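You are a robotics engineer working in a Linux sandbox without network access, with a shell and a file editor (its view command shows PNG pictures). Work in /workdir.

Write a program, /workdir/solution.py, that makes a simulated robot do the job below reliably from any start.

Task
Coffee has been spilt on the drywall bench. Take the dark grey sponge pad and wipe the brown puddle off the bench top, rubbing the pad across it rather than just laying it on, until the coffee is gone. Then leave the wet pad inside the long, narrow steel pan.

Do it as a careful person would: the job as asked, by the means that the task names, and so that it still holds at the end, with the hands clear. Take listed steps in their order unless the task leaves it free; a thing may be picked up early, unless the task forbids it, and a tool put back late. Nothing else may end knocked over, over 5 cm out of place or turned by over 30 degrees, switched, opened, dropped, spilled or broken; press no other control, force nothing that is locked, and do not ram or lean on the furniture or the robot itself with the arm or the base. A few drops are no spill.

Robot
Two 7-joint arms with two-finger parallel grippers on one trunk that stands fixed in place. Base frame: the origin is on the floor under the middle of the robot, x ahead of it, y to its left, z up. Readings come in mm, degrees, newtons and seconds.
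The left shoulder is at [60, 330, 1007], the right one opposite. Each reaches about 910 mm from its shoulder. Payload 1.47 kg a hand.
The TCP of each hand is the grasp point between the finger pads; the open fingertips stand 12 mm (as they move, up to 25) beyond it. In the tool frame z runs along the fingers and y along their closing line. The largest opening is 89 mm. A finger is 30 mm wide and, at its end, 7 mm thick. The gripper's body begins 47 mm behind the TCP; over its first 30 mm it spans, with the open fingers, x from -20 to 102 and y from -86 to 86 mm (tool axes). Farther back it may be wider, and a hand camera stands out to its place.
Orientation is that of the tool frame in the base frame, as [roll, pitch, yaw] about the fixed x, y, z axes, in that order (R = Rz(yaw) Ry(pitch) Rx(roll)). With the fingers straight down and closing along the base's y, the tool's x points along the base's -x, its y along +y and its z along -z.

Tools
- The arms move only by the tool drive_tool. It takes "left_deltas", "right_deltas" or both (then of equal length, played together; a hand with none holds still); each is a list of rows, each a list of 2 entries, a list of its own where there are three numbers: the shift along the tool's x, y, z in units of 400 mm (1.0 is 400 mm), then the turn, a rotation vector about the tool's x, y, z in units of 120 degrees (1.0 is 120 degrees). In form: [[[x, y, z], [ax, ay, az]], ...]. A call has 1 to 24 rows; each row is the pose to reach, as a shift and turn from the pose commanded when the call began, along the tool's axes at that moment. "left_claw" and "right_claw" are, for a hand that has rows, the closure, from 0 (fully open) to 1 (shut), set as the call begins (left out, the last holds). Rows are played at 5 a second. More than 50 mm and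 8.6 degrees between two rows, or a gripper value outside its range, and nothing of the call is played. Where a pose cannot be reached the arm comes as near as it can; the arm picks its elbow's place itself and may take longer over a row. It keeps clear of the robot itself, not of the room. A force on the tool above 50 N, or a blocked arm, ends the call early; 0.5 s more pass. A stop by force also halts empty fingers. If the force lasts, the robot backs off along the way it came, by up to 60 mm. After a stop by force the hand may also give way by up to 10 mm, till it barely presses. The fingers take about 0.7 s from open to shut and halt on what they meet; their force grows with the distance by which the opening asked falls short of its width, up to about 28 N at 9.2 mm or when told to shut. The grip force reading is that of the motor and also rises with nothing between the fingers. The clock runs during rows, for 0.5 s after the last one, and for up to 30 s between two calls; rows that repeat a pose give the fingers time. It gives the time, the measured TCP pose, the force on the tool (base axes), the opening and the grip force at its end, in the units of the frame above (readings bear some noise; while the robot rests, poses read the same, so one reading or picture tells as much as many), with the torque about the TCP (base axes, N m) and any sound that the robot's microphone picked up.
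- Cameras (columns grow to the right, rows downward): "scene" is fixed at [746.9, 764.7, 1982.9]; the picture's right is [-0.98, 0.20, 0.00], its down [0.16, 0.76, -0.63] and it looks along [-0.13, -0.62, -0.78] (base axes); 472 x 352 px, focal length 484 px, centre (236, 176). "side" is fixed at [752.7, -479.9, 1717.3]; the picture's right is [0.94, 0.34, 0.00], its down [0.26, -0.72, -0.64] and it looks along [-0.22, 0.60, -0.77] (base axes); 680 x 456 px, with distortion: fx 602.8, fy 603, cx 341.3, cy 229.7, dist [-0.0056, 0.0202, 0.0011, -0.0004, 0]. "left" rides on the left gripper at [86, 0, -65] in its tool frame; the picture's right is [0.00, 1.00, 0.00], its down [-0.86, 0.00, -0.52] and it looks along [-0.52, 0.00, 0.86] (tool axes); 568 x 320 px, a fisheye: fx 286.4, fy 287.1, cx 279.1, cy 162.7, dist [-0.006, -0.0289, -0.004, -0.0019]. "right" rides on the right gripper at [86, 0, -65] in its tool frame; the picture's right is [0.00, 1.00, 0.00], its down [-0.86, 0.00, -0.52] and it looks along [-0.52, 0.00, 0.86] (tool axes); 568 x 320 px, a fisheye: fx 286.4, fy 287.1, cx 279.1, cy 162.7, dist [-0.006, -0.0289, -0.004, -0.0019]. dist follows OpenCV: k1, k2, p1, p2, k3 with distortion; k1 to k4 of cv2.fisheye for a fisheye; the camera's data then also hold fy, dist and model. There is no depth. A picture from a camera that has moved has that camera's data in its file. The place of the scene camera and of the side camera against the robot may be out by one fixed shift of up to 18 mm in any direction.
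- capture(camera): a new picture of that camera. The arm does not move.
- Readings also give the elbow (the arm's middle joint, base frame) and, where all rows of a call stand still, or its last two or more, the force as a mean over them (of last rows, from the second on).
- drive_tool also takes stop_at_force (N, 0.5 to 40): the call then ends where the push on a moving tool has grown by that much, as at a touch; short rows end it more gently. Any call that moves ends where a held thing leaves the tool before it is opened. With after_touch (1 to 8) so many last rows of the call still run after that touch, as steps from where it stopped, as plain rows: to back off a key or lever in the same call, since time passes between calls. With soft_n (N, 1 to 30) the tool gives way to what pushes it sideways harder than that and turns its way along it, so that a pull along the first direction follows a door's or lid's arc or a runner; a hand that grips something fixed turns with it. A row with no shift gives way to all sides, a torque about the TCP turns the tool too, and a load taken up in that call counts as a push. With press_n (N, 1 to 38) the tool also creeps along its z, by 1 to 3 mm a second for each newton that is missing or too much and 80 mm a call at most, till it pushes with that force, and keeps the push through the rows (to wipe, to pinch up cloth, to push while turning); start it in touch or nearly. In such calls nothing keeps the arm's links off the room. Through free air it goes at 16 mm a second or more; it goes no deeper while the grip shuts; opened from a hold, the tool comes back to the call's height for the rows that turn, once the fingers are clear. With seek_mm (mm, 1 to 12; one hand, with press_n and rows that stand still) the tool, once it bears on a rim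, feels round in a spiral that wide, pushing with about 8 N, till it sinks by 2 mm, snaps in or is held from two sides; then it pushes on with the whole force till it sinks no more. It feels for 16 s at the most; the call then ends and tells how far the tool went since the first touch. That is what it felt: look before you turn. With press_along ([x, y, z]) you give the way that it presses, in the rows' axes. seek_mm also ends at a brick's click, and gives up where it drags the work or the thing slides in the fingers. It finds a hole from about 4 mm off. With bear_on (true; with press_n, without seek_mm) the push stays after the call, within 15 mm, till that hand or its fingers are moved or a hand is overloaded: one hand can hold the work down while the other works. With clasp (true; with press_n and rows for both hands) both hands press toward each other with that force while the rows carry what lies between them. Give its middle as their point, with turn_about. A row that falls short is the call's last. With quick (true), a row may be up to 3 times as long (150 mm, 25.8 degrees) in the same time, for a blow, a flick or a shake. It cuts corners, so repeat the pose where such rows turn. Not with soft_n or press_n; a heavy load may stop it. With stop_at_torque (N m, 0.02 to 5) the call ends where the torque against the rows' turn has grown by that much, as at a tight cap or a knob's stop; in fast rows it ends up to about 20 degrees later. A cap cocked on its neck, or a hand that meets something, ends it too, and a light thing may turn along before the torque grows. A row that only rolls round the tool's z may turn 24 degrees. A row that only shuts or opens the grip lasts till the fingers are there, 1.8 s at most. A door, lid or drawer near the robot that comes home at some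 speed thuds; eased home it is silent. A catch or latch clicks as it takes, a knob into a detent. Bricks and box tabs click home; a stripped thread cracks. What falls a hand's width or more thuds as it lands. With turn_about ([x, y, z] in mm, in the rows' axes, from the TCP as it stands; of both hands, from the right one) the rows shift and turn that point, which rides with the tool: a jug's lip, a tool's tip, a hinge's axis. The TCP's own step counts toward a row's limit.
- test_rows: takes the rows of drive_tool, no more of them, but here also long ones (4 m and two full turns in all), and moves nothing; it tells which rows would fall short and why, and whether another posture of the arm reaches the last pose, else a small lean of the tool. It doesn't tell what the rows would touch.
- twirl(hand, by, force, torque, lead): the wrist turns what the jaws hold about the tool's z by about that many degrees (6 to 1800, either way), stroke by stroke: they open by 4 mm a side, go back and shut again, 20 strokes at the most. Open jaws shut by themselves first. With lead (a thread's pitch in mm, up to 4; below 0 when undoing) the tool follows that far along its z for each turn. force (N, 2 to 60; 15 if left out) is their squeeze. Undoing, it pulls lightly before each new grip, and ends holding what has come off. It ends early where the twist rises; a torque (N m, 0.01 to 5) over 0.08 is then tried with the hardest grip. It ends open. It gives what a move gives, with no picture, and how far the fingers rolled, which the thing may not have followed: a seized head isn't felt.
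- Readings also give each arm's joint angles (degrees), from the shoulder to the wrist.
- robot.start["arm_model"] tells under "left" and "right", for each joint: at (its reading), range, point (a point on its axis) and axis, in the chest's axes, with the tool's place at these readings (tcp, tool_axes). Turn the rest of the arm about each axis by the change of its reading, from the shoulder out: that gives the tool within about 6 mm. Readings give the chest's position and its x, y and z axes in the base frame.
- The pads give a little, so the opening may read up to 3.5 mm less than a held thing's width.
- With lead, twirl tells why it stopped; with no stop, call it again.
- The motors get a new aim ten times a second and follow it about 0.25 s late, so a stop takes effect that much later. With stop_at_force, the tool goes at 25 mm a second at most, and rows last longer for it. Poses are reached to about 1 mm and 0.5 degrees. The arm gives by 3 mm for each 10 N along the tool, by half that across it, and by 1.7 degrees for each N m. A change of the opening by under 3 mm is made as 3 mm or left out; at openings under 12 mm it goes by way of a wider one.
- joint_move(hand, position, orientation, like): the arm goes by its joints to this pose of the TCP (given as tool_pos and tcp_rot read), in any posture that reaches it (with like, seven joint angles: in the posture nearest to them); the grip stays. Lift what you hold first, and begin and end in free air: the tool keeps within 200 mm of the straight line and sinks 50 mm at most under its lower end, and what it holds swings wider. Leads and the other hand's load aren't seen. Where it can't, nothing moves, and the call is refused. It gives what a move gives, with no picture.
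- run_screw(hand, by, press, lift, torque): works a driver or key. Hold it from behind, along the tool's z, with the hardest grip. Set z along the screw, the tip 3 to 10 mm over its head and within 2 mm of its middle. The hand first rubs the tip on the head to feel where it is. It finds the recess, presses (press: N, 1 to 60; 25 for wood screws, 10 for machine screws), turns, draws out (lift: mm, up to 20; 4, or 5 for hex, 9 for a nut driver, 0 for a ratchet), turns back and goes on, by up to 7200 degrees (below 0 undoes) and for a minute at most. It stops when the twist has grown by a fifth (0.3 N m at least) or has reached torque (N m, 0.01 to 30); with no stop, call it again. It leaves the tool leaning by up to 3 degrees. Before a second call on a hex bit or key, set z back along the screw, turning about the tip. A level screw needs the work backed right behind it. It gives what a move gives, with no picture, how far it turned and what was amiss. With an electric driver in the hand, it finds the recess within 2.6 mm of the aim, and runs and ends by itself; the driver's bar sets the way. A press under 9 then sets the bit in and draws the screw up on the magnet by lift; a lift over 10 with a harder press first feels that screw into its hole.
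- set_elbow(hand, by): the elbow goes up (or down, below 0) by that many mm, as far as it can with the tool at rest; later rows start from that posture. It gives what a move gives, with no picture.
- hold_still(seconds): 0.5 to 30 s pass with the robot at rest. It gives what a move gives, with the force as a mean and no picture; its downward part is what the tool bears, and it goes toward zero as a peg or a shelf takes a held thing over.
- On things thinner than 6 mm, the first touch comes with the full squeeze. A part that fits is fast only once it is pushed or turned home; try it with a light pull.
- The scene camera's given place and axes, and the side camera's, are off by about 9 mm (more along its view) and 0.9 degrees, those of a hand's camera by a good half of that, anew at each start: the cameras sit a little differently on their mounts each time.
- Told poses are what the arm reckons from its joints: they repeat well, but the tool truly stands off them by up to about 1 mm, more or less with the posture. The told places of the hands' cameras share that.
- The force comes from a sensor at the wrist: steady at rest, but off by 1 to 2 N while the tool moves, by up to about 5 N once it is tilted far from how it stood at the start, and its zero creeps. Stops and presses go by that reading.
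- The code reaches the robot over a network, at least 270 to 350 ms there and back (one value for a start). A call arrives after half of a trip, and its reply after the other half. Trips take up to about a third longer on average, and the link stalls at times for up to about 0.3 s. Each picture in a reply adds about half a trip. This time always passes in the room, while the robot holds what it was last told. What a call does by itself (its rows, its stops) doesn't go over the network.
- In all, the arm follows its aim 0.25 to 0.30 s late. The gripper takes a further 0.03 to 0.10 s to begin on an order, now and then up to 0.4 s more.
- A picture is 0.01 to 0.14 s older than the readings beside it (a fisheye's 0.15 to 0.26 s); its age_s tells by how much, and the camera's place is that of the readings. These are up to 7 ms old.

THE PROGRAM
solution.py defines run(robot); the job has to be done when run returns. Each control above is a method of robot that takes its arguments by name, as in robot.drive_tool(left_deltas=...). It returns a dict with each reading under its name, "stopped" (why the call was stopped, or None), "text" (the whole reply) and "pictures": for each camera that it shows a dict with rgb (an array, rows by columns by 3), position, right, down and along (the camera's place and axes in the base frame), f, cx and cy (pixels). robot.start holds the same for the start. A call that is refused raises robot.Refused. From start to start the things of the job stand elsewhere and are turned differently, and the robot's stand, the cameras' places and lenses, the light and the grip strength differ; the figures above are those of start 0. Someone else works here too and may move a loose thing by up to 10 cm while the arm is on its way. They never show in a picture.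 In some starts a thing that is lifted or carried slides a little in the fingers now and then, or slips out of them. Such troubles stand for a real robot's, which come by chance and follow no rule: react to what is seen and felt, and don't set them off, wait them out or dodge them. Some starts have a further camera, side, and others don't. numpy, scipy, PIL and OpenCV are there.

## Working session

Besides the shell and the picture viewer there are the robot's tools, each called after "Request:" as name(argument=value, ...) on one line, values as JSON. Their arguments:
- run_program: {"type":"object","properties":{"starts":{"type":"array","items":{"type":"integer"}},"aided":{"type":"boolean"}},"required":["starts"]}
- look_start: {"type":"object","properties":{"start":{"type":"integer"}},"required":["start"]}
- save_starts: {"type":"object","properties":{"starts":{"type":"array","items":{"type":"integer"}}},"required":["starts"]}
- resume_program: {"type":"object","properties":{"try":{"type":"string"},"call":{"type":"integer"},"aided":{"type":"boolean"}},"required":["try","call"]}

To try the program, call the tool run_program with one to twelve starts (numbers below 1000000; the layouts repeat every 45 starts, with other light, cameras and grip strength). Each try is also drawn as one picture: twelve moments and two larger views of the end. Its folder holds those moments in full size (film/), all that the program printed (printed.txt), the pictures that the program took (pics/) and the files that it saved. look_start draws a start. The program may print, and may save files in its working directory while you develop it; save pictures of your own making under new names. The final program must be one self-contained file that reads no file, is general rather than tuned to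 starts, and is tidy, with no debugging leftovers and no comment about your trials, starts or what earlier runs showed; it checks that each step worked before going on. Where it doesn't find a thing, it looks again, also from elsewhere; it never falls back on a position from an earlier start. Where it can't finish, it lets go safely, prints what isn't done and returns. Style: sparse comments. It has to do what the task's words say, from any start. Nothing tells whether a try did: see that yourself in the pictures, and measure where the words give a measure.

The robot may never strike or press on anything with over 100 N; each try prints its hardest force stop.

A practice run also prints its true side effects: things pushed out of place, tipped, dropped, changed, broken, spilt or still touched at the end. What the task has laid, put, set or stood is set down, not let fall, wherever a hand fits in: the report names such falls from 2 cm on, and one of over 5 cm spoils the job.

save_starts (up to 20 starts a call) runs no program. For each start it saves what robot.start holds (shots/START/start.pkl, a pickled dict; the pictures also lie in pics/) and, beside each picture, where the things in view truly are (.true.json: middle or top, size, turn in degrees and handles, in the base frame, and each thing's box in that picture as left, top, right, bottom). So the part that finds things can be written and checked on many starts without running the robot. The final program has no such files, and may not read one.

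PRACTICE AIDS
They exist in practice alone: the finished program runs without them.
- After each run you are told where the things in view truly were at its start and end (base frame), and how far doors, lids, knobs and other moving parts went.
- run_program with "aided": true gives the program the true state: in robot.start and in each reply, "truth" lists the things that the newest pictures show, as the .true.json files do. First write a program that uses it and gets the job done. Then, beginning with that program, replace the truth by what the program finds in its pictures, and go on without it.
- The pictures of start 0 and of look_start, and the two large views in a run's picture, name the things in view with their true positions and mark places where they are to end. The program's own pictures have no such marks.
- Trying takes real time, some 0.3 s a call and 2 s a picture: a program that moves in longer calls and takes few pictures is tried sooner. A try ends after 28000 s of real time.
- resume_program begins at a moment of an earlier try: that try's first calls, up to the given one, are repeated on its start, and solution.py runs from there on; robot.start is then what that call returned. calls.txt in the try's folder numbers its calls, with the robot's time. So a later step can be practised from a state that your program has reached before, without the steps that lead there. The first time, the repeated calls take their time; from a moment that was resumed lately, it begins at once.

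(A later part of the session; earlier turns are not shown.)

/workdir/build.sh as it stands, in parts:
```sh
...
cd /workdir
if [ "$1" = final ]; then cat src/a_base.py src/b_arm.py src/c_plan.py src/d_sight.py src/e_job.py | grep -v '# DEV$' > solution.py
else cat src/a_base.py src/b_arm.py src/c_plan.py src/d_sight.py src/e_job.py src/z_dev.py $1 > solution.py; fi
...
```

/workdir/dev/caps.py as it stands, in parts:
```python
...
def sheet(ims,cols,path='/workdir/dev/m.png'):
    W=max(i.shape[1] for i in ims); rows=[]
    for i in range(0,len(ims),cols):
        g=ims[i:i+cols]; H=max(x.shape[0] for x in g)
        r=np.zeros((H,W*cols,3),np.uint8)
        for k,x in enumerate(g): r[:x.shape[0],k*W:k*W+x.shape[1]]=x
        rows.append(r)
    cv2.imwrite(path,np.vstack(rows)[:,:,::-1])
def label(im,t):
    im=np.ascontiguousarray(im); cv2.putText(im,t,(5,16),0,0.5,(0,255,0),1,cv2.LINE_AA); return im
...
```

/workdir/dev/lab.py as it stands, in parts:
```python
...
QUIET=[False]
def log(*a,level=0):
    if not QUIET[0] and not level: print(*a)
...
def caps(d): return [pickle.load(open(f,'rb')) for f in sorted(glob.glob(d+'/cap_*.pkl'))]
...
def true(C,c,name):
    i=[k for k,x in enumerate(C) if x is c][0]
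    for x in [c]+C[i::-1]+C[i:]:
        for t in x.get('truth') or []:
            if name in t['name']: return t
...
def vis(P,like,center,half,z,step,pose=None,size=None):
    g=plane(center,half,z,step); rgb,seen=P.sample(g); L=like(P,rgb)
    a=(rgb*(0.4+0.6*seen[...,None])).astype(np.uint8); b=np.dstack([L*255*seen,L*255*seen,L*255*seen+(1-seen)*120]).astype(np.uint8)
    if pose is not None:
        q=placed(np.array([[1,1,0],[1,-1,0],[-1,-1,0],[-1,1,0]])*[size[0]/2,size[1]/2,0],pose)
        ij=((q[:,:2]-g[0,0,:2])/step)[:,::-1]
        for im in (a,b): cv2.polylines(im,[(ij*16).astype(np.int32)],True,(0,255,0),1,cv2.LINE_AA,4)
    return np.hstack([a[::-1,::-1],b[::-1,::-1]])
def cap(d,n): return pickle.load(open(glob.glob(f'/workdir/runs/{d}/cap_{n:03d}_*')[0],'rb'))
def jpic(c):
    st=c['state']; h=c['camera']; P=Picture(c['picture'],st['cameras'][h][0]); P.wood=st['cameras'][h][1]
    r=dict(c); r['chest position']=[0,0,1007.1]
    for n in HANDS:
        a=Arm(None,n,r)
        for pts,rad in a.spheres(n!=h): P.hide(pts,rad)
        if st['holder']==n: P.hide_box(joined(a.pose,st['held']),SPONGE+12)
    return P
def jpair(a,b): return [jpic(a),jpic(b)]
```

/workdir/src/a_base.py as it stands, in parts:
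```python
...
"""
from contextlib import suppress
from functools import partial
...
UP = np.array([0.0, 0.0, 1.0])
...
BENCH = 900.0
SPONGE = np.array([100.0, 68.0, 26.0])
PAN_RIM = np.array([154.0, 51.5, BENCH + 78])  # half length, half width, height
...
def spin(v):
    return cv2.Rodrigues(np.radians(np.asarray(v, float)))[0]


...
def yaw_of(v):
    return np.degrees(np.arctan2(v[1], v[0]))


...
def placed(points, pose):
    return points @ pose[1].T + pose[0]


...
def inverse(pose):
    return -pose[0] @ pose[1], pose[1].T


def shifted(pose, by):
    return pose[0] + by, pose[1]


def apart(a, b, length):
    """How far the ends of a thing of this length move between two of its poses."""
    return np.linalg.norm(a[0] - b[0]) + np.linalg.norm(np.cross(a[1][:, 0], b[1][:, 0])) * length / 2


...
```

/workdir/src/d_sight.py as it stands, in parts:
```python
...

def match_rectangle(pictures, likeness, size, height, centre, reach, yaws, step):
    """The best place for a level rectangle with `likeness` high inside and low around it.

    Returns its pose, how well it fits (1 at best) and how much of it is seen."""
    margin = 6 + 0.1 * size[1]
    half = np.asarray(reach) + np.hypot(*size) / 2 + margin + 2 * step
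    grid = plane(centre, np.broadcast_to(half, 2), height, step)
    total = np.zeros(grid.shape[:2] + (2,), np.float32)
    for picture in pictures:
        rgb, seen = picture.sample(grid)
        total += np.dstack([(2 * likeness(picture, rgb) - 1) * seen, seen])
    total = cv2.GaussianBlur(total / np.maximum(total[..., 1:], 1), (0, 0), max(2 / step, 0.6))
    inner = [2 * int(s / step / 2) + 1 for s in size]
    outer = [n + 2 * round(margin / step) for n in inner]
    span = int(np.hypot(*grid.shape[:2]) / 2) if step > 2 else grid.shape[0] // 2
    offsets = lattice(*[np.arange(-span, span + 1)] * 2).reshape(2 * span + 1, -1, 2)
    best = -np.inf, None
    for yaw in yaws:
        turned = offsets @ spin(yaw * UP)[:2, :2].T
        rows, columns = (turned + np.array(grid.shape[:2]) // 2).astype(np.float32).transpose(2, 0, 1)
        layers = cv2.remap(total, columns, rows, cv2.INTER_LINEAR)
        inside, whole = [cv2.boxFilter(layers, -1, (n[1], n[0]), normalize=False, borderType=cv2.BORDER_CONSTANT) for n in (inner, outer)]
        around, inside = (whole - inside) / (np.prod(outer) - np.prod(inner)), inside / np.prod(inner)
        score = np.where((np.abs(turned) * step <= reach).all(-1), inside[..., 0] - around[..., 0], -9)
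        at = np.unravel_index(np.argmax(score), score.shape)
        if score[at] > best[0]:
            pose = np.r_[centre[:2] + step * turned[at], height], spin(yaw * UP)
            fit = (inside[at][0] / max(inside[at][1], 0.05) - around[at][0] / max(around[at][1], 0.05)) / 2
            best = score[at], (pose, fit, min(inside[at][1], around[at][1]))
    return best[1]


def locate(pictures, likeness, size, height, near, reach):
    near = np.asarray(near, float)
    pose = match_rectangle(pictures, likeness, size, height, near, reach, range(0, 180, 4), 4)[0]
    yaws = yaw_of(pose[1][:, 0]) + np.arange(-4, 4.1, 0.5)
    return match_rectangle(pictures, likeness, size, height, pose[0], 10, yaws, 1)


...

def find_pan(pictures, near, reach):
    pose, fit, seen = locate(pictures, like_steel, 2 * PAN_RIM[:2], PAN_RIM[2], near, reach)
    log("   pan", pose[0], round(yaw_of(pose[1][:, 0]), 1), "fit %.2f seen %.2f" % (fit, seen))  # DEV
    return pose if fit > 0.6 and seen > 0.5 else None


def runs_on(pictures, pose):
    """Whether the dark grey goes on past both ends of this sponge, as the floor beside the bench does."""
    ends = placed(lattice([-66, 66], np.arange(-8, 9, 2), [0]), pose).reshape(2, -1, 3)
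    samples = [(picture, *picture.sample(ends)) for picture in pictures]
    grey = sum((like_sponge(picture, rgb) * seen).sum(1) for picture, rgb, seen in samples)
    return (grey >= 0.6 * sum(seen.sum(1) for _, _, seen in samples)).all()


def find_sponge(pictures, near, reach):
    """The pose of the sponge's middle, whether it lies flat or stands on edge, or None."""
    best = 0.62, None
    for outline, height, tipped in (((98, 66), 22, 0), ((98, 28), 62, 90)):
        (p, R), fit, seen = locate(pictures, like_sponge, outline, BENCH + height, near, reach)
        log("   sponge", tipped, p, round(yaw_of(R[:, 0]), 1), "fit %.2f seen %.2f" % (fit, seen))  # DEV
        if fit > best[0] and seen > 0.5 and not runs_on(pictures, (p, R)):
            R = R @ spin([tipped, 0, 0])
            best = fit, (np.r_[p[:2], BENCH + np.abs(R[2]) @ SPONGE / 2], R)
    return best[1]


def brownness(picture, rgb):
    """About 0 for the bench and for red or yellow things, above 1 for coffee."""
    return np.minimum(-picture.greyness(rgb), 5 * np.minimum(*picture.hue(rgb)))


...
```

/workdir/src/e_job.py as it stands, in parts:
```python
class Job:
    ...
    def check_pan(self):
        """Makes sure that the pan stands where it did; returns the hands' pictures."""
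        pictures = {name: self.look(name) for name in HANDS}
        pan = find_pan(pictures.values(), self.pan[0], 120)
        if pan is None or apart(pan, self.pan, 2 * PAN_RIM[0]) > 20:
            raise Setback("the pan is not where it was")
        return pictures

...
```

Request:
run_program(starts=[48,49,53,59,60,62,66,69,70,72,73,74], aided=true)

```text
start 48: the program ran to its end; ended at 129 s after 56 calls; force stops 0; side effects: none; picture: runs/014_start48/film.png
truly, at the start (base frame, mm): sanding sponge middle [766.0, -150.0, 913.0]; mud pan middle [593.0, -17.0, 939.0], turned -170.0 degrees
truly, at the end (base frame, mm): sanding sponge middle [563.0, -20.0, 938.0]; mud pan middle [593.0, -17.0, 939.0], turned -170.0 degrees; rubber float middle [546.0, 250.0, 937.0], turned 5.0 degrees; joint compound tub middle [566.0, 470.0, 970.0], turned -90.0 degrees; dust mask middle [566.0, -499.0, 932.0], turned -90.0 degrees

start 49: the program ran to its end; ended at 166 s after 70 calls; force stops 0; side effects: none; picture: runs/014_start49/film.png
truly, at the start (base frame, mm): sanding sponge middle [816.0, -200.0, 913.0]; mud pan middle [831.0, 110.0, 939.0], turned 119.0 degrees; rubber float middle [596.0, 200.0, 937.0], turned 5.0 degrees; dust mask middle [542.0, -500.0, 932.0], turned -90.0 degrees
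truly, at the end (base frame, mm): sanding sponge middle [801.0, 173.0, 938.0]; mud pan middle [831.0, 110.0, 939.0], turned 119.0 degrees; rubber float middle [596.0, 200.0, 937.0], turned 5.0 degrees; joint compound tub middle [616.0, 420.0, 970.0], turned -90.0 degrees; dust mask middle [542.0, -500.0, 932.0], turned -90.0 degrees

start 53: the program ran to its end; ended at 324 s after 184 calls; force stops 0; side effects: none; picture: runs/014_start53/film.png
truly, at the start (base frame, mm): sanding sponge middle [816.0, -150.0, 913.0]; mud pan middle [531.0, 0.0, 939.0], turned -86.0 degrees; dust mask middle [521.0, -450.0, 932.0], turned -90.0 degrees
truly, at the end (base frame, mm): sanding sponge middle [816.0, -150.0, 913.0]; mud pan middle [531.0, 0.0, 939.0], turned -86.0 degrees; joint tape roll middle [1068.0, -41.0, 926.0], turned -90.0 degrees; rubber float middle [596.0, 250.0, 937.0], turned 5.0 degrees; clean air filter middle [996.0, -470.0, 912.0], turned -87.0 degrees; dust mask middle [521.0, -450.0, 932.0], turned -90.0 degrees; mesh tape roll middle [1066.0, 130.0, 924.0], turned -90.0 degrees; joint compound tub middle [616.0, 470.0, 970.0], turned -90.0 degrees
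Trying again: the pan is not where it was
Trying again: the pan is not where it was
Trying again: the pan is not where it was
Trying again: the pan is not where it was
Trying again: the pan is not where it was
Trying again: the pan is not where it was
Trying again: the pan is not where it was
Trying again: the pan is not where it was
Trying again: the pan is not where it was
Trying again: the pan is not where it was
Not done: the sponge is not in the pan.
Not done: the coffee is not all wiped up.

start 59: the program ran to its end; ended at 346 s after 147 calls; force stops 0; side effects: none; picture: runs/014_start59/film.png
truly, at the start (base frame, mm): sanding sponge middle [816.0, -100.0, 913.0]; mud pan middle [850.0, 209.0, 939.0], turned -85.0 degrees; rubber float middle [596.0, 300.0, 937.0], turned 5.0 degrees
truly, at the end (base frame, mm): sanding sponge middle [848.0, 213.0, 917.0]; mud pan middle [850.0, 209.0, 939.0], turned -85.0 degrees; rubber float middle [596.0, 300.0, 937.0], turned 5.0 degrees; dust mask middle [585.0, -400.0, 932.0], turned -90.0 degrees; joint compound tub middle [616.0, 520.0, 970.0], turned -90.0 degrees
Trying again: the pan is not where it was
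Trying again: the pan is not where it was
Trying again: the pan is not where it was
Trying again: the pan is not where it was
Trying again: the pan is not where it was
Trying again: the pan is not where it was

start 60: the program ran to its end; ended at 427 s after 177 calls; force stops 0; side effects: none; picture: runs/014_start60/film.png
truly, at the start (base frame, mm): sanding sponge middle [766.0, -100.0, 913.0]; mud pan middle [830.0, 147.0, 939.0], turned -98.0 degrees; rubber float middle [546.0, 300.0, 937.0], turned 5.0 degrees
truly, at the end (base frame, mm): sanding sponge middle [617.0, 1.0, 934.0]; mud pan middle [830.0, 147.0, 939.0], turned -98.0 degrees; mesh tape roll middle [1016.0, 180.0, 924.0], turned -90.0 degrees; rubber float middle [546.0, 300.0, 937.0], turned 5.0 degrees; joint tape roll middle [1018.0, 9.0, 926.0], turned -90.0 degrees; joint tape roll middle [1014.0, 348.0, 926.0], turned -91.0 degrees; dust mask middle [566.0, -350.0, 932.0], turned -90.0 degrees; joint compound tub middle [566.0, 520.0, 970.0], turned -90.0 degrees; screw box middle [969.0, -149.0, 1550.0], turned -90.0 degrees
Trying again: the pan is not where it was
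Trying again: the pan is not where it was
Trying again: the pan is not where it was
Trying again: the pan is not where it was
Trying again: the pan is not where it was
Trying again: the pan is not where it was
Trying again: the pan is not where it was
Trying again: the pan is not where it was
Trying again: the pan is not where it was
Trying again: the pan is not where it was
Not done: the sponge is not in the pan.

start 62: the program ran to its end; ended at 131 s after 56 calls; force stops 0; side effects: none; picture: runs/014_start62/film.png
truly, at the start (base frame, mm): sanding sponge middle [766.0, -200.0, 913.0]; mud pan middle [631.0, 2.0, 939.0], turned -14.0 degrees; rubber float middle [546.0, 200.0, 937.0], turned 5.0 degrees
truly, at the end (base frame, mm): sanding sponge middle [579.0, 19.0, 938.0]; mud pan middle [631.0, 2.0, 939.0], turned -14.0 degrees; joint compound tub middle [566.0, 420.0, 970.0], turned -90.0 degrees; rubber float middle [546.0, 200.0, 937.0], turned 5.0 degrees

start 66: the program ran to its end; ended at 132 s after 56 calls; force stops 0; side effects: none; picture: runs/014_start66/film.png
truly, at the start (base frame, mm): sanding sponge middle [766.0, -150.0, 913.0]; mud pan middle [734.0, -2.0, 939.0], turned -164.0 degrees; rubber float middle [546.0, 250.0, 937.0], turned 5.0 degrees
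truly, at the end (base frame, mm): sanding sponge middle [682.0, -21.0, 938.0]; mud pan middle [734.0, -2.0, 939.0], turned -164.0 degrees; rubber float middle [546.0, 250.0, 937.0], turned 5.0 degrees; joint compound tub middle [566.0, 470.0, 970.0], turned -90.0 degrees; dust mask middle [566.0, -509.0, 932.0], turned -90.0 degrees

start 69: the program ran to its end; ended at 155 s after 71 calls; force stops 0; side effects: none; picture: runs/014_start69/film.png
truly, at the start (base frame, mm): sanding sponge middle [816.0, -150.0, 913.0]; mud pan middle [660.0, 38.0, 939.0], turned 143.0 degrees; dust mask middle [616.0, -400.0, 932.0], turned -90.0 degrees
truly, at the end (base frame, mm): sanding sponge middle [663.0, 33.0, 938.0]; mud pan middle [660.0, 38.0, 939.0], turned 143.0 degrees; rubber float middle [596.0, 250.0, 937.0], turned 5.0 degrees; dust mask middle [616.0, -400.0, 932.0], turned -90.0 degrees; joint compound tub middle [616.0, 470.0, 970.0], turned -90.0 degrees

start 70: the program ran to its end; ended at 136 s after 57 calls; force stops 0; side effects: none; picture: runs/014_start70/film.png
truly, at the start (base frame, mm): sanding sponge middle [766.0, -150.0, 913.0]; mud pan middle [689.0, 201.0, 939.0], turned 88.0 degrees; rubber float middle [546.0, 250.0, 937.0], turned 5.0 degrees
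truly, at the end (base frame, mm): sanding sponge middle [689.0, 197.0, 938.0]; mud pan middle [689.0, 201.0, 939.0], turned 88.0 degrees; rubber float middle [546.0, 250.0, 937.0], turned 5.0 degrees; joint compound tub middle [566.0, 470.0, 970.0], turned -90.0 degrees; dust mask middle [566.0, -492.0, 932.0], turned -90.0 degrees

start 72: the program ran to its end; ended at 140 s after 56 calls; force stops 0; side effects: none; picture: runs/014_start72/film.png
truly, at the start (base frame, mm): sanding sponge middle [766.0, -150.0, 913.0]; mud pan middle [751.0, 106.0, 939.0], turned 71.0 degrees; rubber float middle [546.0, 250.0, 937.0], turned 5.0 degrees
truly, at the end (base frame, mm): sanding sponge middle [756.0, 107.0, 938.0]; mud pan middle [751.0, 106.0, 939.0], turned 71.0 degrees; rubber float middle [546.0, 250.0, 937.0], turned 5.0 degrees; joint compound tub middle [566.0, 470.0, 970.0], turned -90.0 degrees; dust mask middle [667.0, -450.0, 932.0], turned -90.0 degrees

start 73: the program ran to its end; ended at 154 s after 69 calls; force stops 0; side effects: none; picture: runs/014_start73/film.png
truly, at the start (base frame, mm): sanding sponge middle [816.0, -200.0, 913.0]; mud pan middle [813.0, 6.0, 939.0], turned -174.0 degrees; rubber float middle [596.0, 200.0, 937.0], turned 5.0 degrees
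truly, at the end (base frame, mm): sanding sponge middle [764.0, 4.0, 938.0]; mud pan middle [813.0, 6.0, 939.0], turned -174.0 degrees; rubber float middle [596.0, 200.0, 937.0], turned 5.0 degrees; joint compound tub middle [616.0, 420.0, 970.0], turned -90.0 degrees

start 74: the program ran to its end; ended at 432 s after 187 calls; force stops 0; side effects: none; picture: runs/014_start74/film.png
truly, at the start (base frame, mm): sanding sponge middle [816.0, -150.0, 913.0]; mud pan middle [856.0, 276.0, 939.0], turned -115.0 degrees; rubber float middle [596.0, 250.0, 937.0], turned 5.0 degrees; dust mask middle [616.0, -385.0, 932.0], turned -90.0 degrees
truly, at the end (base frame, mm): sanding sponge middle [616.0, -1.0, 934.0]; mud pan middle [856.0, 276.0, 939.0], turned -115.0 degrees; rubber float middle [596.0, 250.0, 937.0], turned 5.0 degrees; joint compound tub middle [616.0, 470.0, 970.0], turned -90.0 degrees; joint tape roll middle [1064.0, 298.0, 926.0], turned -91.0 degrees; mesh tape roll middle [1066.0, 130.0, 924.0], turned -90.0 degrees; dust mask middle [616.0, -385.0, 932.0], turned -90.0 degrees; joint tape roll middle [1068.0, -41.0, 926.0], turned -90.0 degrees
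Trying again: the pan is not where it was
Trying again: the pan is not where it was
Trying again: the pan is not where it was
Trying again: the pan is not where it was
Trying again: the pan is not where it was
Trying again: the pan is not where it was
Trying again: the pan is not where it was
Trying again: the pan is not where it was
Trying again: the pan is not where it was
Trying again: the pan is not where it was
Not done: the sponge is not in the pan.
```

```bash
cd /workdir; for s in 53 59 60 74; do echo == $s; grep -B7 -m2 SETBACK runs/014_start$s/log.txt | cut -c1-170; grep -m1 "  pan" runs/014_start$s/log.txt; done
```

```text
== 53
left [ 563.  213. 1292.] [-34. -22.   3.] F [-0.1  0.   0.8] w 88.8 g 0.1 t 35.0 miss 0.8  
right [ 773. -157. 1004.] [  7. -30.  14.] F [1.  0.1 0. ] w 88.8 g 0.0 t 39.1 miss 0.8  
   look 13 right draw_nearer.follow_sponge.check_pan
      TRUE sponge [816.0, -150.0, 913.0] 87.6 pan [531.0, 0.0, 939.0] 94.0
   look 14 left draw_nearer.follow_sponge.check_pan
      TRUE sponge [816.0, -150.0, 913.0] 87.6 pan [531.0, 0.0, 939.0] 94.0
   pan [539.7   3.9 978. ] 94.5 fit 0.53 seen 1.00
SETBACK the pan is not where it was
--
left [ 563.  213. 1292.] [-34. -22.   2.] F [-0.2  0.2  0.7] w 88.8 g 0.0 t 66.3 miss 0.6  
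right [ 773. -158. 1004.] [  8. -30.  14.] F [ 0.2  0.1 -0.1] w 88.8 g 0.1 t 70.2 miss 1.5  
   look 23 right draw_nearer.follow_sponge.check_pan
      TRUE sponge [816.0, -150.0, 913.0] 87.6 pan [531.0, 0.0, 939.0] 94.0
   look 24 left draw_nearer.follow_sponge.check_pan
      TRUE sponge [816.0, -150.0, 913.0] 87.6 pan [531.0, 0.0, 939.0] 94.0
   pan [539.7   3.9 978. ] 94.5 fit 0.53 seen 1.00
SETBACK the pan is not where it was
   pan [538.7   3.2 978. ] 94.5 fit 0.54 seen 0.99
== 59
left [842. 206. 995.] [-26. -24. -79.] F [-0.6 -0.5  1.4] w 19.6 g 4.1 t 146.8 miss 1.2  
   look 23 right put_in_pan.check_pan
      TRUE sponge [856.0, 220.0, 950.0] 98.3 pan [850.0, 209.0, 939.0] 95.0
   look 24 left put_in_pan.check_pan
      TRUE sponge [856.0, 220.0, 950.0] 98.3 pan [850.0, 209.0, 939.0] 95.0
   pan [845.9 201.9 978. ] 100.0 fit 0.84 seen 0.45
left [ 798.  258. 1089.] [-27. -24. -79.] F [-0.3 -0.6  0.6] w 19.6 g 3.7 t 150.9 miss 0.9  
SETBACK the pan is not where it was
--
left [842. 207. 995.] [-26. -24. -79.] F [-0.3 -0.5  1.2] w 19.6 g 4.2 t 177.1 miss 0.6  
   look 29 right put_in_pan.check_pan
      TRUE sponge [856.0, 221.0, 951.0] 100.2 pan [850.0, 209.0, 939.0] 95.0
   look 30 left put_in_pan.check_pan
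      TRUE sponge [856.0, 221.0, 951.0] 98.6 pan [850.0, 209.0, 939.0] 95.0
   pan [845.9 201.9 978. ] 100.0 fit 0.84 seen 0.45
left [ 798.  258. 1089.] [-26. -24. -79.] F [-0.4 -0.4  0.8] w 19.6 g 4.3 t 181.3 miss 0.4  
SETBACK the pan is not where it was
   pan [851.1 206.8 978. ] 95.5 fit 0.86 seen 1.00
== 60
left [817. 111. 990.] [-26. -21. -93.] F [0.1 0.1 0.4] w 19.7 g 4.2 t 118.1 miss 1.0  
   look 19 right put_in_pan.check_pan
      TRUE sponge [835.0, 128.0, 948.0] 86.4 pan [830.0, 147.0, 939.0] 82.0
   look 20 left put_in_pan.check_pan
      TRUE sponge [835.0, 128.0, 948.0] 86.4 pan [830.0, 147.0, 939.0] 82.0
   pan [834.  141.4 978. ] 80.0 fit 0.89 seen 0.34
left [ 777.  160. 1084.] [-26. -21. -93.] F [ 0.1  0.3 -0.3] w 19.7 g 4.2 t 122.2 miss 0.4  
SETBACK the pan is not where it was
--
left [817. 111. 991.] [-26. -22. -93.] F [-0.1 -0.2  0.3] w 19.7 g 4.0 t 148.8 miss 1.1  
   look 25 right put_in_pan.check_pan
      TRUE sponge [835.0, 128.0, 948.0] 86.7 pan [830.0, 147.0, 939.0] 82.0
   look 26 left put_in_pan.check_pan
      TRUE sponge [835.0, 128.0, 948.0] 86.7 pan [830.0, 147.0, 939.0] 82.0
   pan [834.8 140.3 978. ] 79.5 fit 0.88 seen 0.34
left [ 777.  159. 1084.] [-26. -21. -93.] F [-0.2  0.1  0. ] w 19.7 g 4.2 t 153.1 miss 0.8  
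SETBACK the pan is not where it was
   pan [828.9 147.4 978. ] 82.0 fit 0.84 seen 1.00
== 74
left [844. 270. 996.] [ 20. -27.  61.] F [-0.4 -1.4 -0.4] w 19.7 g 4.5 t 137.7 miss 0.7  
   look 23 right put_in_pan.check_pan
      TRUE sponge [845.0, 254.0, 951.0] 57.7 pan [856.0, 276.0, 939.0] 65.0
   look 24 left put_in_pan.check_pan
      TRUE sponge [845.0, 254.0, 951.0] 57.6 pan [856.0, 276.0, 939.0] 65.0
   pan [852.8 267.8 978. ] 65.0 fit 0.88 seen 0.49
left [ 792.  233. 1090.] [ 20. -27.  61.] F [-0.1 -1.6 -1. ] w 19.7 g 4.5 t 141.8 miss 1.0  
SETBACK the pan is not where it was
--
left [844. 271. 996.] [ 20. -27.  61.] F [-0.1 -1.4 -0.1] w 19.7 g 4.6 t 168.0 miss 0.8  
   look 29 right put_in_pan.check_pan
      TRUE sponge [846.0, 255.0, 951.0] 58.1 pan [856.0, 276.0, 939.0] 65.0
   look 30 left put_in_pan.check_pan
      TRUE sponge [846.0, 255.0, 951.0] 58.1 pan [856.0, 276.0, 939.0] 65.0
   pan [852.8 267.9 978. ] 65.0 fit 0.88 seen 0.49
left [ 793.  234. 1090.] [ 20. -27.  61.] F [ 0.1 -1.6 -1.3] w 19.7 g 4.8 t 172.0 miss 0.7  
SETBACK the pan is not where it was
   pan [851. 271. 978.] 65.5 fit 0.85 seen 1.00
```

```bash
cd /workdir && grep -h "  pan\|SETBACK\|  sponge" runs/014_start53/log.txt | head -14; python3 - <<'E'
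exec(open('dev/lab.py').read())
ims=[]
for d,ns in (('014_start53',(5,6,14)),('014_start59',(21,23,24)),('014_start60',(17,19,20))):
    for n in ns:
        c=cap(d,n); P=jpic(c)
        ims.append(label((P.rgb*(0.45+0.55*P.seen[...,None])).astype(np.uint8),f"{d[-2:]} {n} {c['camera']} {c['extra']}"))
for n in (5,6,14):
    c=cap('014_start53',n); P=jpic(c)
    ims.append(vis(P,like_steel,(531,0),(140,210),978,1.5,(np.array([531,0,978.]),spin(94*UP)),(308,103)))
sheet(ims,3)
E
```

```text
   pan [538.7   3.2 978. ] 94.5 fit 0.54 seen 0.99
   pan [594.9 486.2 978. ] 102.5 fit 0.46 seen 1.00
   pan [535.8   2.4 978. ] 94.5 fit 0.60 seen 1.00
   sponge 0 [ 811.9 -147.3  922. ] 87.0 fit 0.76 seen 1.00
   sponge 90 [ 803.2 -155.6  962. ] 84.5 fit 0.53 seen 1.00
   pan [539.7   3.9 978. ] 94.5 fit 0.53 seen 1.00
SETBACK the pan is not where it was
   pan [537.7   3.  978. ] 94.5 fit 0.54 seen 0.98
   pan [595.9 486.4 978. ] 102.5 fit 0.47 seen 1.00
   pan [535.8   2.4 978. ] 94.5 fit 0.60 seen 1.00
   sponge 0 [ 811.9 -148.3  922. ] 87.5 fit 0.77 seen 1.00
   sponge 90 [ 804.3 -154.7  962. ] 85.5 fit 0.52 seen 1.00
   pan [539.7   3.9 978. ] 94.5 fit 0.53 seen 1.00
SETBACK the pan is not where it was
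```

View /workdir/dev/m.png

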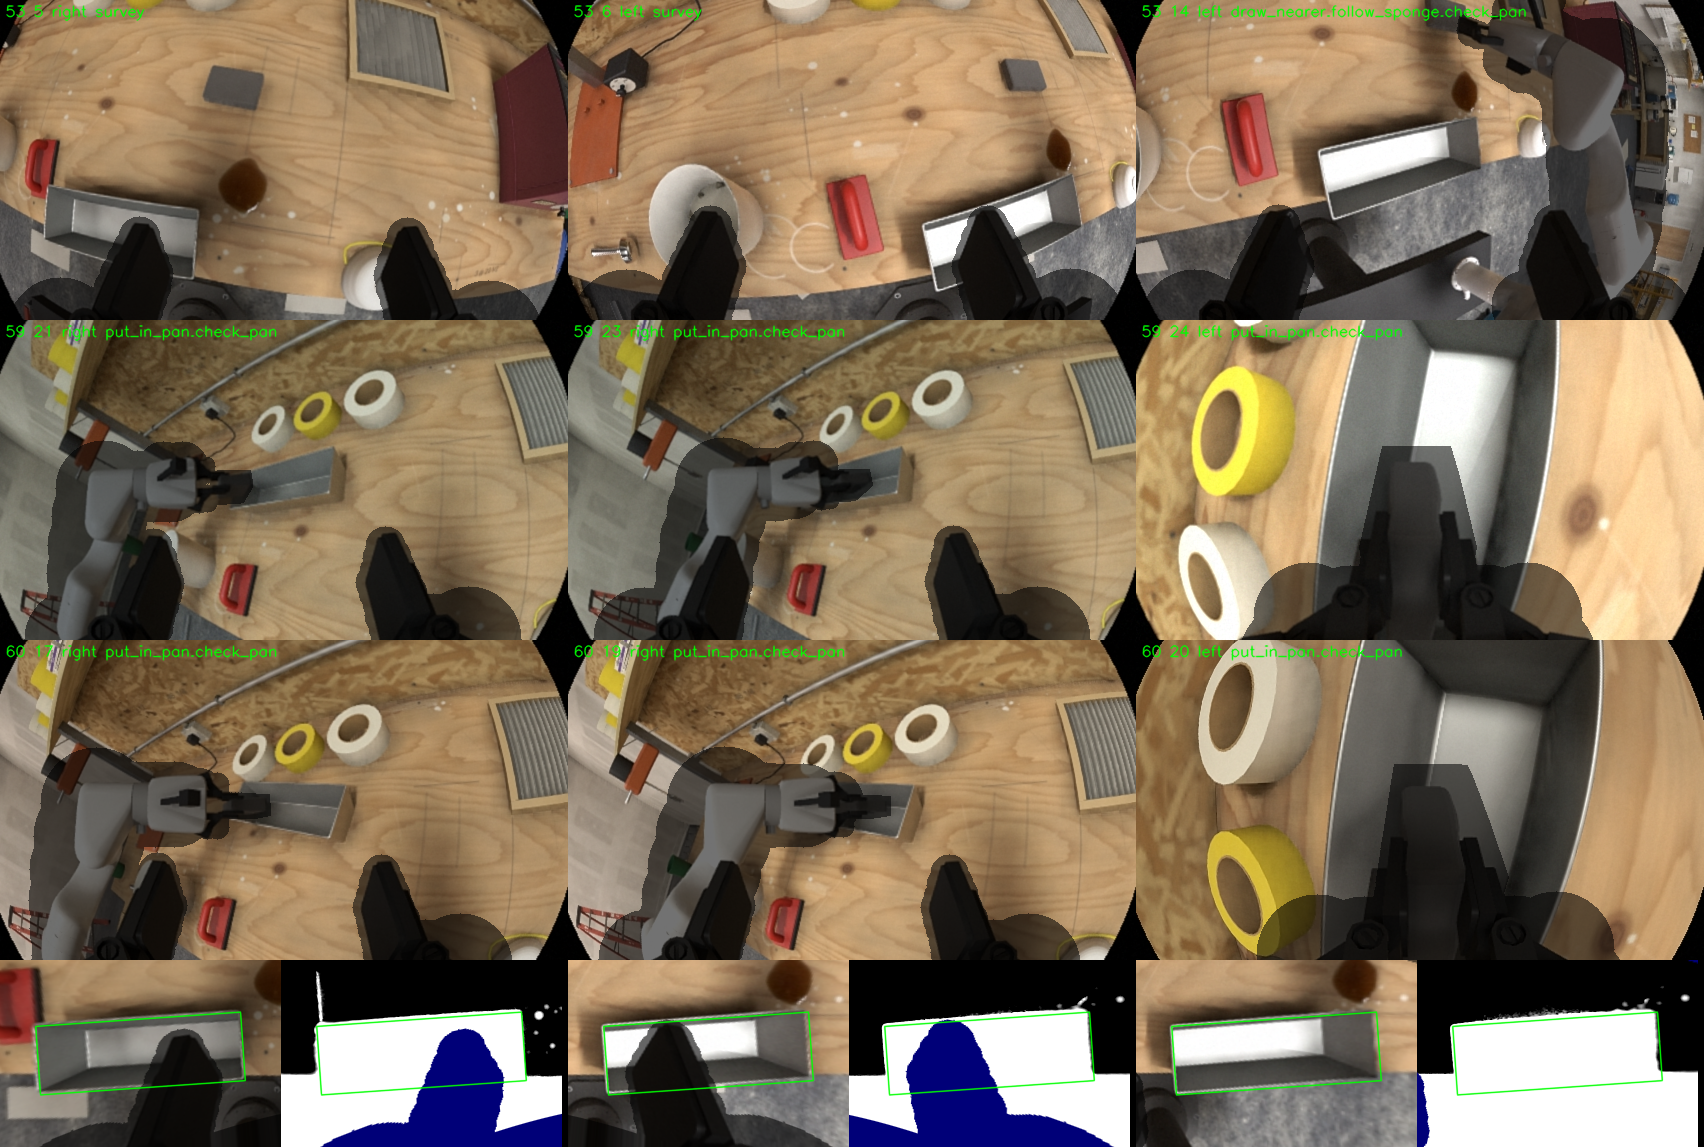

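```bash
cd /workdir && python3 - <<'E'
def sub(path,a,b):
    s=open(path).read(); assert s.count(a)==1,(path,a); open(path,'w').write(s.replace(a,b))
D='src/d_sight.py'; A='src/a_base.py'
sub(A,"from contextlib import suppress","from collections import namedtuple\nfrom contextlib import suppress")
sub(D,'''def match_rectangle(pictures, likeness, size, height, centre, reach, yaws, step):
    """The best place for a level rectangle with `likeness` high inside and low around it.

    Returns its pose, how well it fits (1 at best) and how much of it is seen."""''','''Match = namedtuple("Match", "score pose filled clear seen")


def match_rectangle(pictures, likeness, size, height, centre, reach, yaws, step):
    """The best place for a level rectangle that is filled with `likeness` and clear of it all round."""''')
sub(D,"    best = -np.inf, None\n    for yaw in yaws:","    matches = []\n    for yaw in yaws:")
sub(D,"inside[..., 0] - around[..., 0], -9)","1.5 * inside[..., 0] - around[..., 0], -9)")
sub(D,'''        if score[at] > best[0]:
            pose = np.r_[centre[:2] + step * turned[at], height], spin(yaw * UP)
            fit = (inside[at][0] / max(inside[at][1], 0.05) - around[at][0] / max(around[at][1], 0.05)) / 2
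            best = score[at], (pose, fit, min(inside[at][1], around[at][1]))
    return best[1]
''','''        pose = np.r_[centre[:2] + step * turned[at], height], spin(yaw * UP)
        filled, ringed = [0.5 + 0.5 * part[at][0] / max(part[at][1], 0.05) for part in (inside, around)]
        matches.append(Match(score[at], pose, filled, 1 - ringed, min(inside[at][1], around[at][1])))
    return max(matches, key=lambda match: match.score)


def refine(pictures, likeness, size, pose):
    yaws = yaw_of(pose[1][:, 0]) + np.arange(-3, 3.1, 0.5)
    return match_rectangle(pictures, likeness, size, pose[0][2], pose[0], 9, yaws, 1)
''')
sub(D,'''    near = np.asarray(near, float)
    pose = match_rectangle(pictures, likeness, size, height, near, reach, range(0, 180, 4), 4)[0]
    yaws = yaw_of(pose[1][:, 0]) + np.arange(-4, 4.1, 0.5)
    return match_rectangle(pictures, likeness, size, height, pose[0], 10, yaws, 1)
''','''    rough = match_rectangle(pictures, likeness, size, height, np.asarray(near, float), reach, range(0, 180, 4), 4)
    return refine(pictures, likeness, size, rough.pose)
''')
s=open(D).read(); i=s.index('def find_pan'); j=s.index('def runs_on')
s=s[:i]+'''def find_pan(pictures, near, reach):
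    match = locate(pictures, like_steel, 2 * PAN_RIM[:2], PAN_RIM[2], near, reach)
    log("   pan", match.pose[0], round(yaw_of(match.pose[1][:, 0]), 1), "score %.2f filled %.2f clear %.2f seen %.2f" % (match.score, *match[2:]))  # DEV
    return match.pose if match.filled > 0.85 and match.clear > 0.42 and match.seen > 0.6 else None


def pan_has_moved(pictures, pan):
    """Whether another place explains the pictures clearly better."""
    here = refine(pictures, like_steel, 2 * PAN_RIM[:2], pan)
    best = locate(pictures, like_steel, 2 * PAN_RIM[:2], PAN_RIM[2], pan[0], 120)
    log("   pan check", best.pose[0], round(yaw_of(best.pose[1][:, 0]), 1), "gain %.2f filled %.2f clear %.2f seen %.2f" % (best.score - here.score, *here[2:]))  # DEV
    return best.score - here.score > 0.12


'''+s[j:]
i=s.index('def find_sponge'); j=s.index('def brownness')
s=s[:i]+'''def find_sponge(pictures, near, reach):
    """The pose of the sponge's middle, whether it lies flat or stands on edge, or None."""
    best = 0.62, None
    for outline, height, tipped in (((98, 66), 22, 0), ((98, 28), 62, 90)):
        match = locate(pictures, like_sponge, outline, BENCH + height, near, reach)
        fit = match.filled + match.clear - 1
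        log("   sponge", tipped, match.pose[0], round(yaw_of(match.pose[1][:, 0]), 1), "fit %.2f filled %.2f clear %.2f seen %.2f" % (fit, *match[2:]))  # DEV
        if fit > best[0] and match.seen > 0.5 and not runs_on(pictures, match.pose):
            R = match.pose[1] @ spin([tipped, 0, 0])
            best = fit, (np.r_[match.pose[0][:2], BENCH + np.abs(R[2]) @ SPONGE / 2], R)
    return best[1]


'''+s[j:]
open(D,'w').write(s)
sub('src/e_job.py','''        pan = find_pan(pictures.values(), self.pan[0], 120)
        if pan is None or apart(pan, self.pan, 2 * PAN_RIM[0]) > 20:
''','''        if pan_has_moved(pictures.values(), self.pan):
''')
E
cat > dev/panstat.py <<'E'
exec(open('/workdir/dev/lab.py').read())
QUIET[0]=True
rng=np.random.default_rng(0)
S=2*PAN_RIM[:2]
def err(p,t):
    l=placed(p[0],inverse(t)); return '%5.1f %5.1f %4.1f'%(l[0],l[1],(yaw_of(p[1][:,0])-yaw_of(t[1][:,0])+90)%180-90)
for d in sorted(sum([glob.glob('/workdir/runs/'+g) for g in sys.argv[1].split(',')],[])):
    C=caps(d); t=true(C,C[5],'pan'); T=(np.r_[t['centre'][:2],978.],spin(t['yaw']*UP))
    P=jpair(C[[i for i,c in enumerate(C) if c['extra']=='survey'][0]],C[[i for i,c in enumerate(C) if c['extra']=='survey'][1]])
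    m=locate(P,like_steel,S,978,(720,0),(260,480)); pan=m.pose
    print(d[-7:],'survey',err(pan,T),'score %.2f filled %.2f clear %.2f seen %.2f'%(m.score,*m[2:]))
    seen={}
    for a,b in zip(C,C[1:]):
        if a['camera']=='right' and str(a['extra']).endswith('check_pan') and seen.get(a['extra'],0)<(2 if 'put' in a['extra'] else 1):
            seen[a['extra']]=seen.get(a['extra'],0)+1
            P=jpair(a,b); here=refine(P,like_steel,S,pan); best=locate(P,like_steel,S,978,pan[0],120)
            g=[best.score-refine(P,like_steel,S,shifted(pan,pan[1]@v)).score for v in ([30,0,0],[-30,0,0],[60,0,0],[-60,0,0],[0,20,0],[0,-20,0])]
            own=refine(P[1:],like_steel,S,pan) if 'put' in a['extra'] else None
            print('    ',a['extra'][:12].ljust(12),'gain %.2f seen %.2f'%(best.score-here.score,here.seen),'moved',np.round(g,2).tolist(),'fused',err(here.pose,T),own and 'own '+err(own.pose,T)+' seen %.2f'%own.seen)
E
time python3 dev/panstat.py '013_*,014_*' | sed 's/0000[0-9]*//g; s/9999[0-9]*//g'
```

```text
start45 survey  -1.1   0.5  0.5 score 2.22 filled 0.98 clear 0.88 seen 1.00
     grasp.follow gain 0.00 seen 1.00 moved [0.27, 0.36, 0.55, 0.54, 0.46, 0.5] fused  -1.1   0.5  0.5 None
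     wipe_up.wipe gain 0.00 seen 1.00 moved [0.28, 0.33, 0.56, 0.5, 0.45, 0.5] fused  -1.1   0.5  0.5 None
     put_in_pan.c gain 0.00 seen 0.83 moved [0.38, 0.39, 0.63, 0.83, 0.49, 0.42] fused  -0.1   0.5  0.5 own   0.9  -0.5  0.5 seen 0.25
     put_in_pan.c gain 0.00 seen 0.62 moved [0.42, 0.36, 0.64, 0.69, 0.32, 0.23] fused  -0.1   0.5  0.5 own   0.9   0.5  0.5 seen 0.14
start47 survey  -3.8   4.6 -0.5 score 1.97 filled 0.92 clear 0.85 seen 1.00
     draw_nearer. gain -0.00 seen 1.00 moved [0.28, 0.42, 0.62, 0.7, 0.78, 0.25] fused   0.1  -0.4 -1.0 None
     grasp.follow gain 0.00 seen 1.00 moved [0.3, 0.48, 0.67, 0.76, 0.82, 0.28] fused   2.1  -1.4 -0.5 None
     wipe_up.wipe gain 0.00 seen 1.00 moved [0.3, 0.46, 0.67, 0.74, 0.81, 0.29] fused   1.1  -1.4 -0.5 None
     put_in_pan.c gain 0.00 seen 0.85 moved [0.32, 0.3, 0.64, 0.5, 0.55, 0.59] fused  -3.8   4.6 -1.0 own   3.2   0.6  0.0 seen 0.24
     put_in_pan.c gain 0.00 seen 0.58 moved [0.28, 0.22, 0.62, 0.34, 0.43, 0.4] fused  -3.8   4.6 -1.0 own   4.2  -0.3  0.5 seen 0.10
start48 survey  -2.8   1.7  0.5 score 1.92 filled 0.99 clear 0.79 seen 0.86
     grasp.follow gain -0.00 seen 1.00 moved [0.1, 0.3, 0.33, 0.39, 0.56, 0.34] fused  -2.8   3.7  0.5 None
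     wipe_up.wipe gain 0.00 seen 1.00 moved [0.11, 0.3, 0.34, 0.42, 0.62, 0.36] fused  -2.8   3.7  0.5 None
     put_in_pan.c gain 0.00 seen 0.80 moved [0.11, 0.29, 0.34, 0.41, 0.6, 0.36] fused  -1.8   2.7  0.0 own   6.2   2.7  0.5 seen 0.31
     put_in_pan.c gain 0.00 seen 0.52 moved [0.1, 0.2, 0.33, 0.2, 0.37, 0.18] fused  -1.8   2.6 -0.5 own   6.2   1.6 -0.5 seen 0.19
start49 survey  -1.8   0.1  0.5 score 2.12 filled 0.96 clear 0.87 seen 1.00
     draw_nearer. gain -0.00 seen 1.00 moved [0.31, 0.41, 0.6, 0.69, 0.57, 0.27] fused  -1.8  -2.9  0.0 None
     grasp.follow gain 0.00 seen 1.00 moved [0.31, 0.42, 0.61, 0.7, 0.63, 0.27] fused  -1.8  -2.9  0.0 None
     wipe_up.wipe gain 0.00 seen 1.00 moved [0.31, 0.42, 0.61, 0.71, 0.63, 0.26] fused  -1.8  -2.9  0.0 None
     put_in_pan.c gain -0.00 seen 0.87 moved [0.28, 0.23, 0.61, 0.42, 0.47, 0.36] fused  -4.8   0.1  0.5 own   6.3  -2.6  2.0 seen 0.21
     put_in_pan.c gain -0.00 seen 0.59 moved [0.27, 0.16, 0.6, 0.24, 0.3, 0.17] fused  -4.7  -0.9  0.5 own   5.3  -2.7  2.0 seen 0.07
start53 survey  -2.5   6.9  0.5 score 1.55 filled 0.98 clear 0.55 seen 0.99
     draw_nearer. gain 0.00 seen 1.00 moved [0.32, 0.33, 0.46, 0.58, 0.42, 0.17] fused  -3.5   7.9  0.5 None
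start59 survey   2.3   0.9  0.5 score 2.19 filled 0.97 clear 0.89 seen 1.00
     draw_nearer. gain 0.00 seen 1.00 moved [0.39, 0.39, 0.68, 0.67, 0.73, 0.38] fused   1.2   3.9  0.5 None
     grasp.follow gain 0.00 seen 1.00 moved [0.4, 0.41, 0.7, 0.68, 0.76, 0.39] fused   1.2   3.9  0.5 None
     wipe_up.wipe gain 0.00 seen 1.00 moved [0.4, 0.41, 0.7, 0.68, 0.75, 0.38] fused   1.2   3.9  0.5 None
     put_in_pan.c gain 0.00 seen 0.83 moved [0.36, 0.1, 0.54, 0.24, 0.54, 0.52] fused   5.3   0.9  0.5 own  11.3   0.9  0.0 seen 0.46
     put_in_pan.c gain 0.00 seen 0.44 moved [0.36, 0.04, 0.54, 0.12, 0.19, 0.19] fused   5.3  -0.0  1.5 own  11.3   1.8 -0.5 seen 0.29
start60 survey  -0.2  -1.1  0.0 score 2.15 filled 0.98 clear 0.86 seen 1.00
     grasp.follow gain -0.00 seen 1.00 moved [0.35, 0.38, 0.66, 0.69, 0.73, 0.45] fused  -3.2   0.9  0.0 None
     wipe_up.wipe gain -0.00 seen 1.00 moved [0.42, 0.4, 0.74, 0.68, 0.72, 0.46] fused  -3.2   0.9  0.0 None
     put_in_pan.c gain 0.00 seen 0.73 moved [0.37, 0.13, 0.6, 0.25, 0.63, 0.35] fused   1.7   0.9  0.5 own  -0.2   2.9 -1.0 seen 0.42
     put_in_pan.c gain -0.00 seen 0.33 moved [0.37, 0.04, 0.57, 0.12, 0.21, 0.07] fused   3.9   3.8 -1.5 own  -2.1   3.9 -1.5 seen 0.26
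start62 survey  -0.5   0.5  0.5 score 2.12 filled 0.96 clear 0.87 seen 1.00
     grasp.follow gain -0.00 seen 1.00 moved [0.56, 0.36, 0.73, 0.63, 0.66, 0.38] fused  -0.5   3.5  0.0 None
     wipe_up.wipe gain 0.00 seen 1.00 moved [0.57, 0.37, 0.79, 0.63, 0.7, 0.42] fused  -0.5   2.5  0.0 None
     put_in_pan.c gain 0.00 seen 0.77 moved [0.5, 0.38, 0.78, 0.49, 0.21, 0.63] fused  -2.5  -3.5  0.5 own   8.5  -0.5  0.0 seen 0.32
     put_in_pan.c gain -0.00 seen 0.55 moved [0.5, 0.38, 0.73, 0.52, 0.1, 0.43] fused  -2.5  -4.5  0.5 own   8.5   1.1 -2.5 seen 0.18
start66 survey  -0.1   0.2  0.0 score 2.07 filled 0.97 clear 0.84 seen 1.00
     grasp.follow gain 0.00 seen 1.00 moved [0.38, 0.34, 0.62, 0.61, 0.23, 0.7] fused  -4.1  -3.8  0.0 None
     wipe_up.wipe gain 0.00 seen 1.00 moved [0.38, 0.36, 0.63, 0.62, 0.26, 0.81] fused  -4.1  -3.8  0.0 None
     put_in_pan.c gain 0.00 seen 0.88 moved [0.38, 0.37, 0.53, 0.65, 0.56, 0.45] fused  -0.1   0.2 -0.5 own   7.9  -1.8  0.0 seen 0.36
     put_in_pan.c gain 0.00 seen 0.60 moved [0.38, 0.37, 0.46, 0.58, 0.33, 0.2] fused  -0.1   1.2  0.0 own   8.9  -0.7  0.5 seen 0.23
start69 survey  -3.9   0.4  0.5 score 1.99 filled 0.96 clear 0.80 seen 1.00
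     draw_nearer. gain -0.00 seen 1.00 moved [0.36, 0.27, 0.72, 0.44, 0.7, 0.1] fused  -2.9  -3.6 -0.5 None
     grasp.follow gain 0.00 seen 1.00 moved [0.4, 0.33, 0.72, 0.58, 0.74, 0.08] fused  -3.9  -4.6  0.0 None
     wipe_up.wipe gain 0.00 seen 1.00 moved [0.48, 0.36, 0.84, 0.63, 0.77, 0.08] fused  -3.9  -4.6  0.0 None
     put_in_pan.c gain 0.00 seen 0.82 moved [0.39, 0.37, 0.78, 0.61, 0.19, 0.51] fused  -2.8   3.4 -1.0 own -14.9   0.4  0.0 seen 0.29
     put_in_pan.c gain -0.00 seen 0.54 moved [0.38, 0.19, 0.7, 0.42, 0.08, 0.32] fused  -3.8   4.4 -0.5 own -14.9   0.5 -0.5 seen 0.18
start70 survey  -2.8  -3.0  0.0 score 2.26 filled 0.98 clear 0.91 seen 1.00
     grasp.follow gain 0.00 seen 1.00 moved [0.4, 0.41, 0.69, 0.69, 0.53, 0.73] fused  -1.8  -1.0  0.0 None
     wipe_up.wipe gain 0.00 seen 1.00 moved [0.4, 0.41, 0.69, 0.69, 0.53, 0.72] fused  -1.8  -1.0  0.0 None
     put_in_pan.c gain 0.00 seen 0.79 moved [0.36, 0.11, 0.54, 0.42, 0.61, 0.4] fused  -5.8  -6.0  0.5 own -11.8  -1.1  0.5 seen 0.33
     put_in_pan.c gain 0.00 seen 0.57 moved [0.36, 0.04, 0.48, 0.33, 0.59, 0.37] fused  -5.7  -5.1  1.5 own -11.8   0.1 -0.5 seen 0.21
start72 survey   2.7  -2.2  0.5 score 2.20 filled 0.98 clear 0.87 seen 1.00
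     grasp.follow gain 0.00 seen 1.00 moved [0.29, 0.33, 0.52, 0.62, 0.6, 0.39] fused   3.7  -4.2  0.5 None
     wipe_up.wipe gain 0.00 seen 1.00 moved [0.39, 0.4, 0.64, 0.68, 0.66, 0.39] fused   3.7  -4.2  0.5 None
     put_in_pan.c gain -0.00 seen 0.80 moved [0.37, 0.16, 0.55, 0.46, 0.26, 0.73] fused  -1.4   0.7  0.5 own  -7.4   0.6  1.0 seen 0.35
     put_in_pan.c gain -0.00 seen 0.54 moved [0.38, 0.04, 0.54, 0.33, 0.22, 0.57] fused  -2.4   0.7  0.5 own  -7.3   1.8  0.0 seen 0.21
start73 survey   3.0  -2.8  0.5 score 2.05 filled 0.96 clear 0.86 seen 0.92
     draw_nearer. gain 0.00 seen 1.00 moved [0.42, 0.32, 0.71, 0.54, 0.48, 0.47] fused   3.0  -2.8  0.5 None
     grasp.follow gain 0.00 seen 1.00 moved [0.42, 0.32, 0.72, 0.54, 0.49, 0.62] fused   3.0  -2.8  0.5 None
     wipe_up.wipe gain 0.00 seen 1.00 moved [0.43, 0.32, 0.72, 0.55, 0.48, 0.66] fused   3.0  -3.8  0.5 None
     put_in_pan.c gain 0.05 seen 0.87 moved [0.16, 0.49, 0.39, 0.76, 0.89, 0.33] fused  -5.0   2.2  0.0 own  12.0   0.2  0.0 seen 0.41
     put_in_pan.c gain 0.05 seen 0.65 moved [0.09, 0.45, 0.2, 0.72, 0.74, 0.13] fused  -5.0   3.1  0.5 own  12.0   1.2  0.0 seen 0.26
start74 survey   6.7  -2.4  0.5 score 2.16 filled 0.96 clear 0.90 seen 1.00
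     draw_nearer. gain 0.00 seen 1.00 moved [0.31, 0.45, 0.63, 0.78, 0.5, 0.56] fused   2.7  -3.4  0.5 None
     grasp.follow gain 0.00 seen 1.00 moved [0.31, 0.45, 0.63, 0.77, 0.51, 0.55] fused   2.7  -3.4  0.5 None
     wipe_up.wipe gain 0.00 seen 1.00 moved [0.31, 0.45, 0.63, 0.77, 0.5, 0.55] fused   2.7  -3.4  0.5 None
     put_in_pan.c gain -0.00 seen 0.79 moved [0.33, 0.19, 0.55, 0.4, 0.6, 0.25] fused   5.7  -0.4  0.0 own  14.6   0.8  1.0 seen 0.43
     put_in_pan.c gain -0.00 seen 0.48 moved [0.3, 0.06, 0.36, 0.2, 0.48, 0.24] fused   7.7  -0.4  0.0 own  14.6   0.8  1.0 seen 0.27
real	1m5.454s
user	1m9.458s
sys	0m2.872s
```

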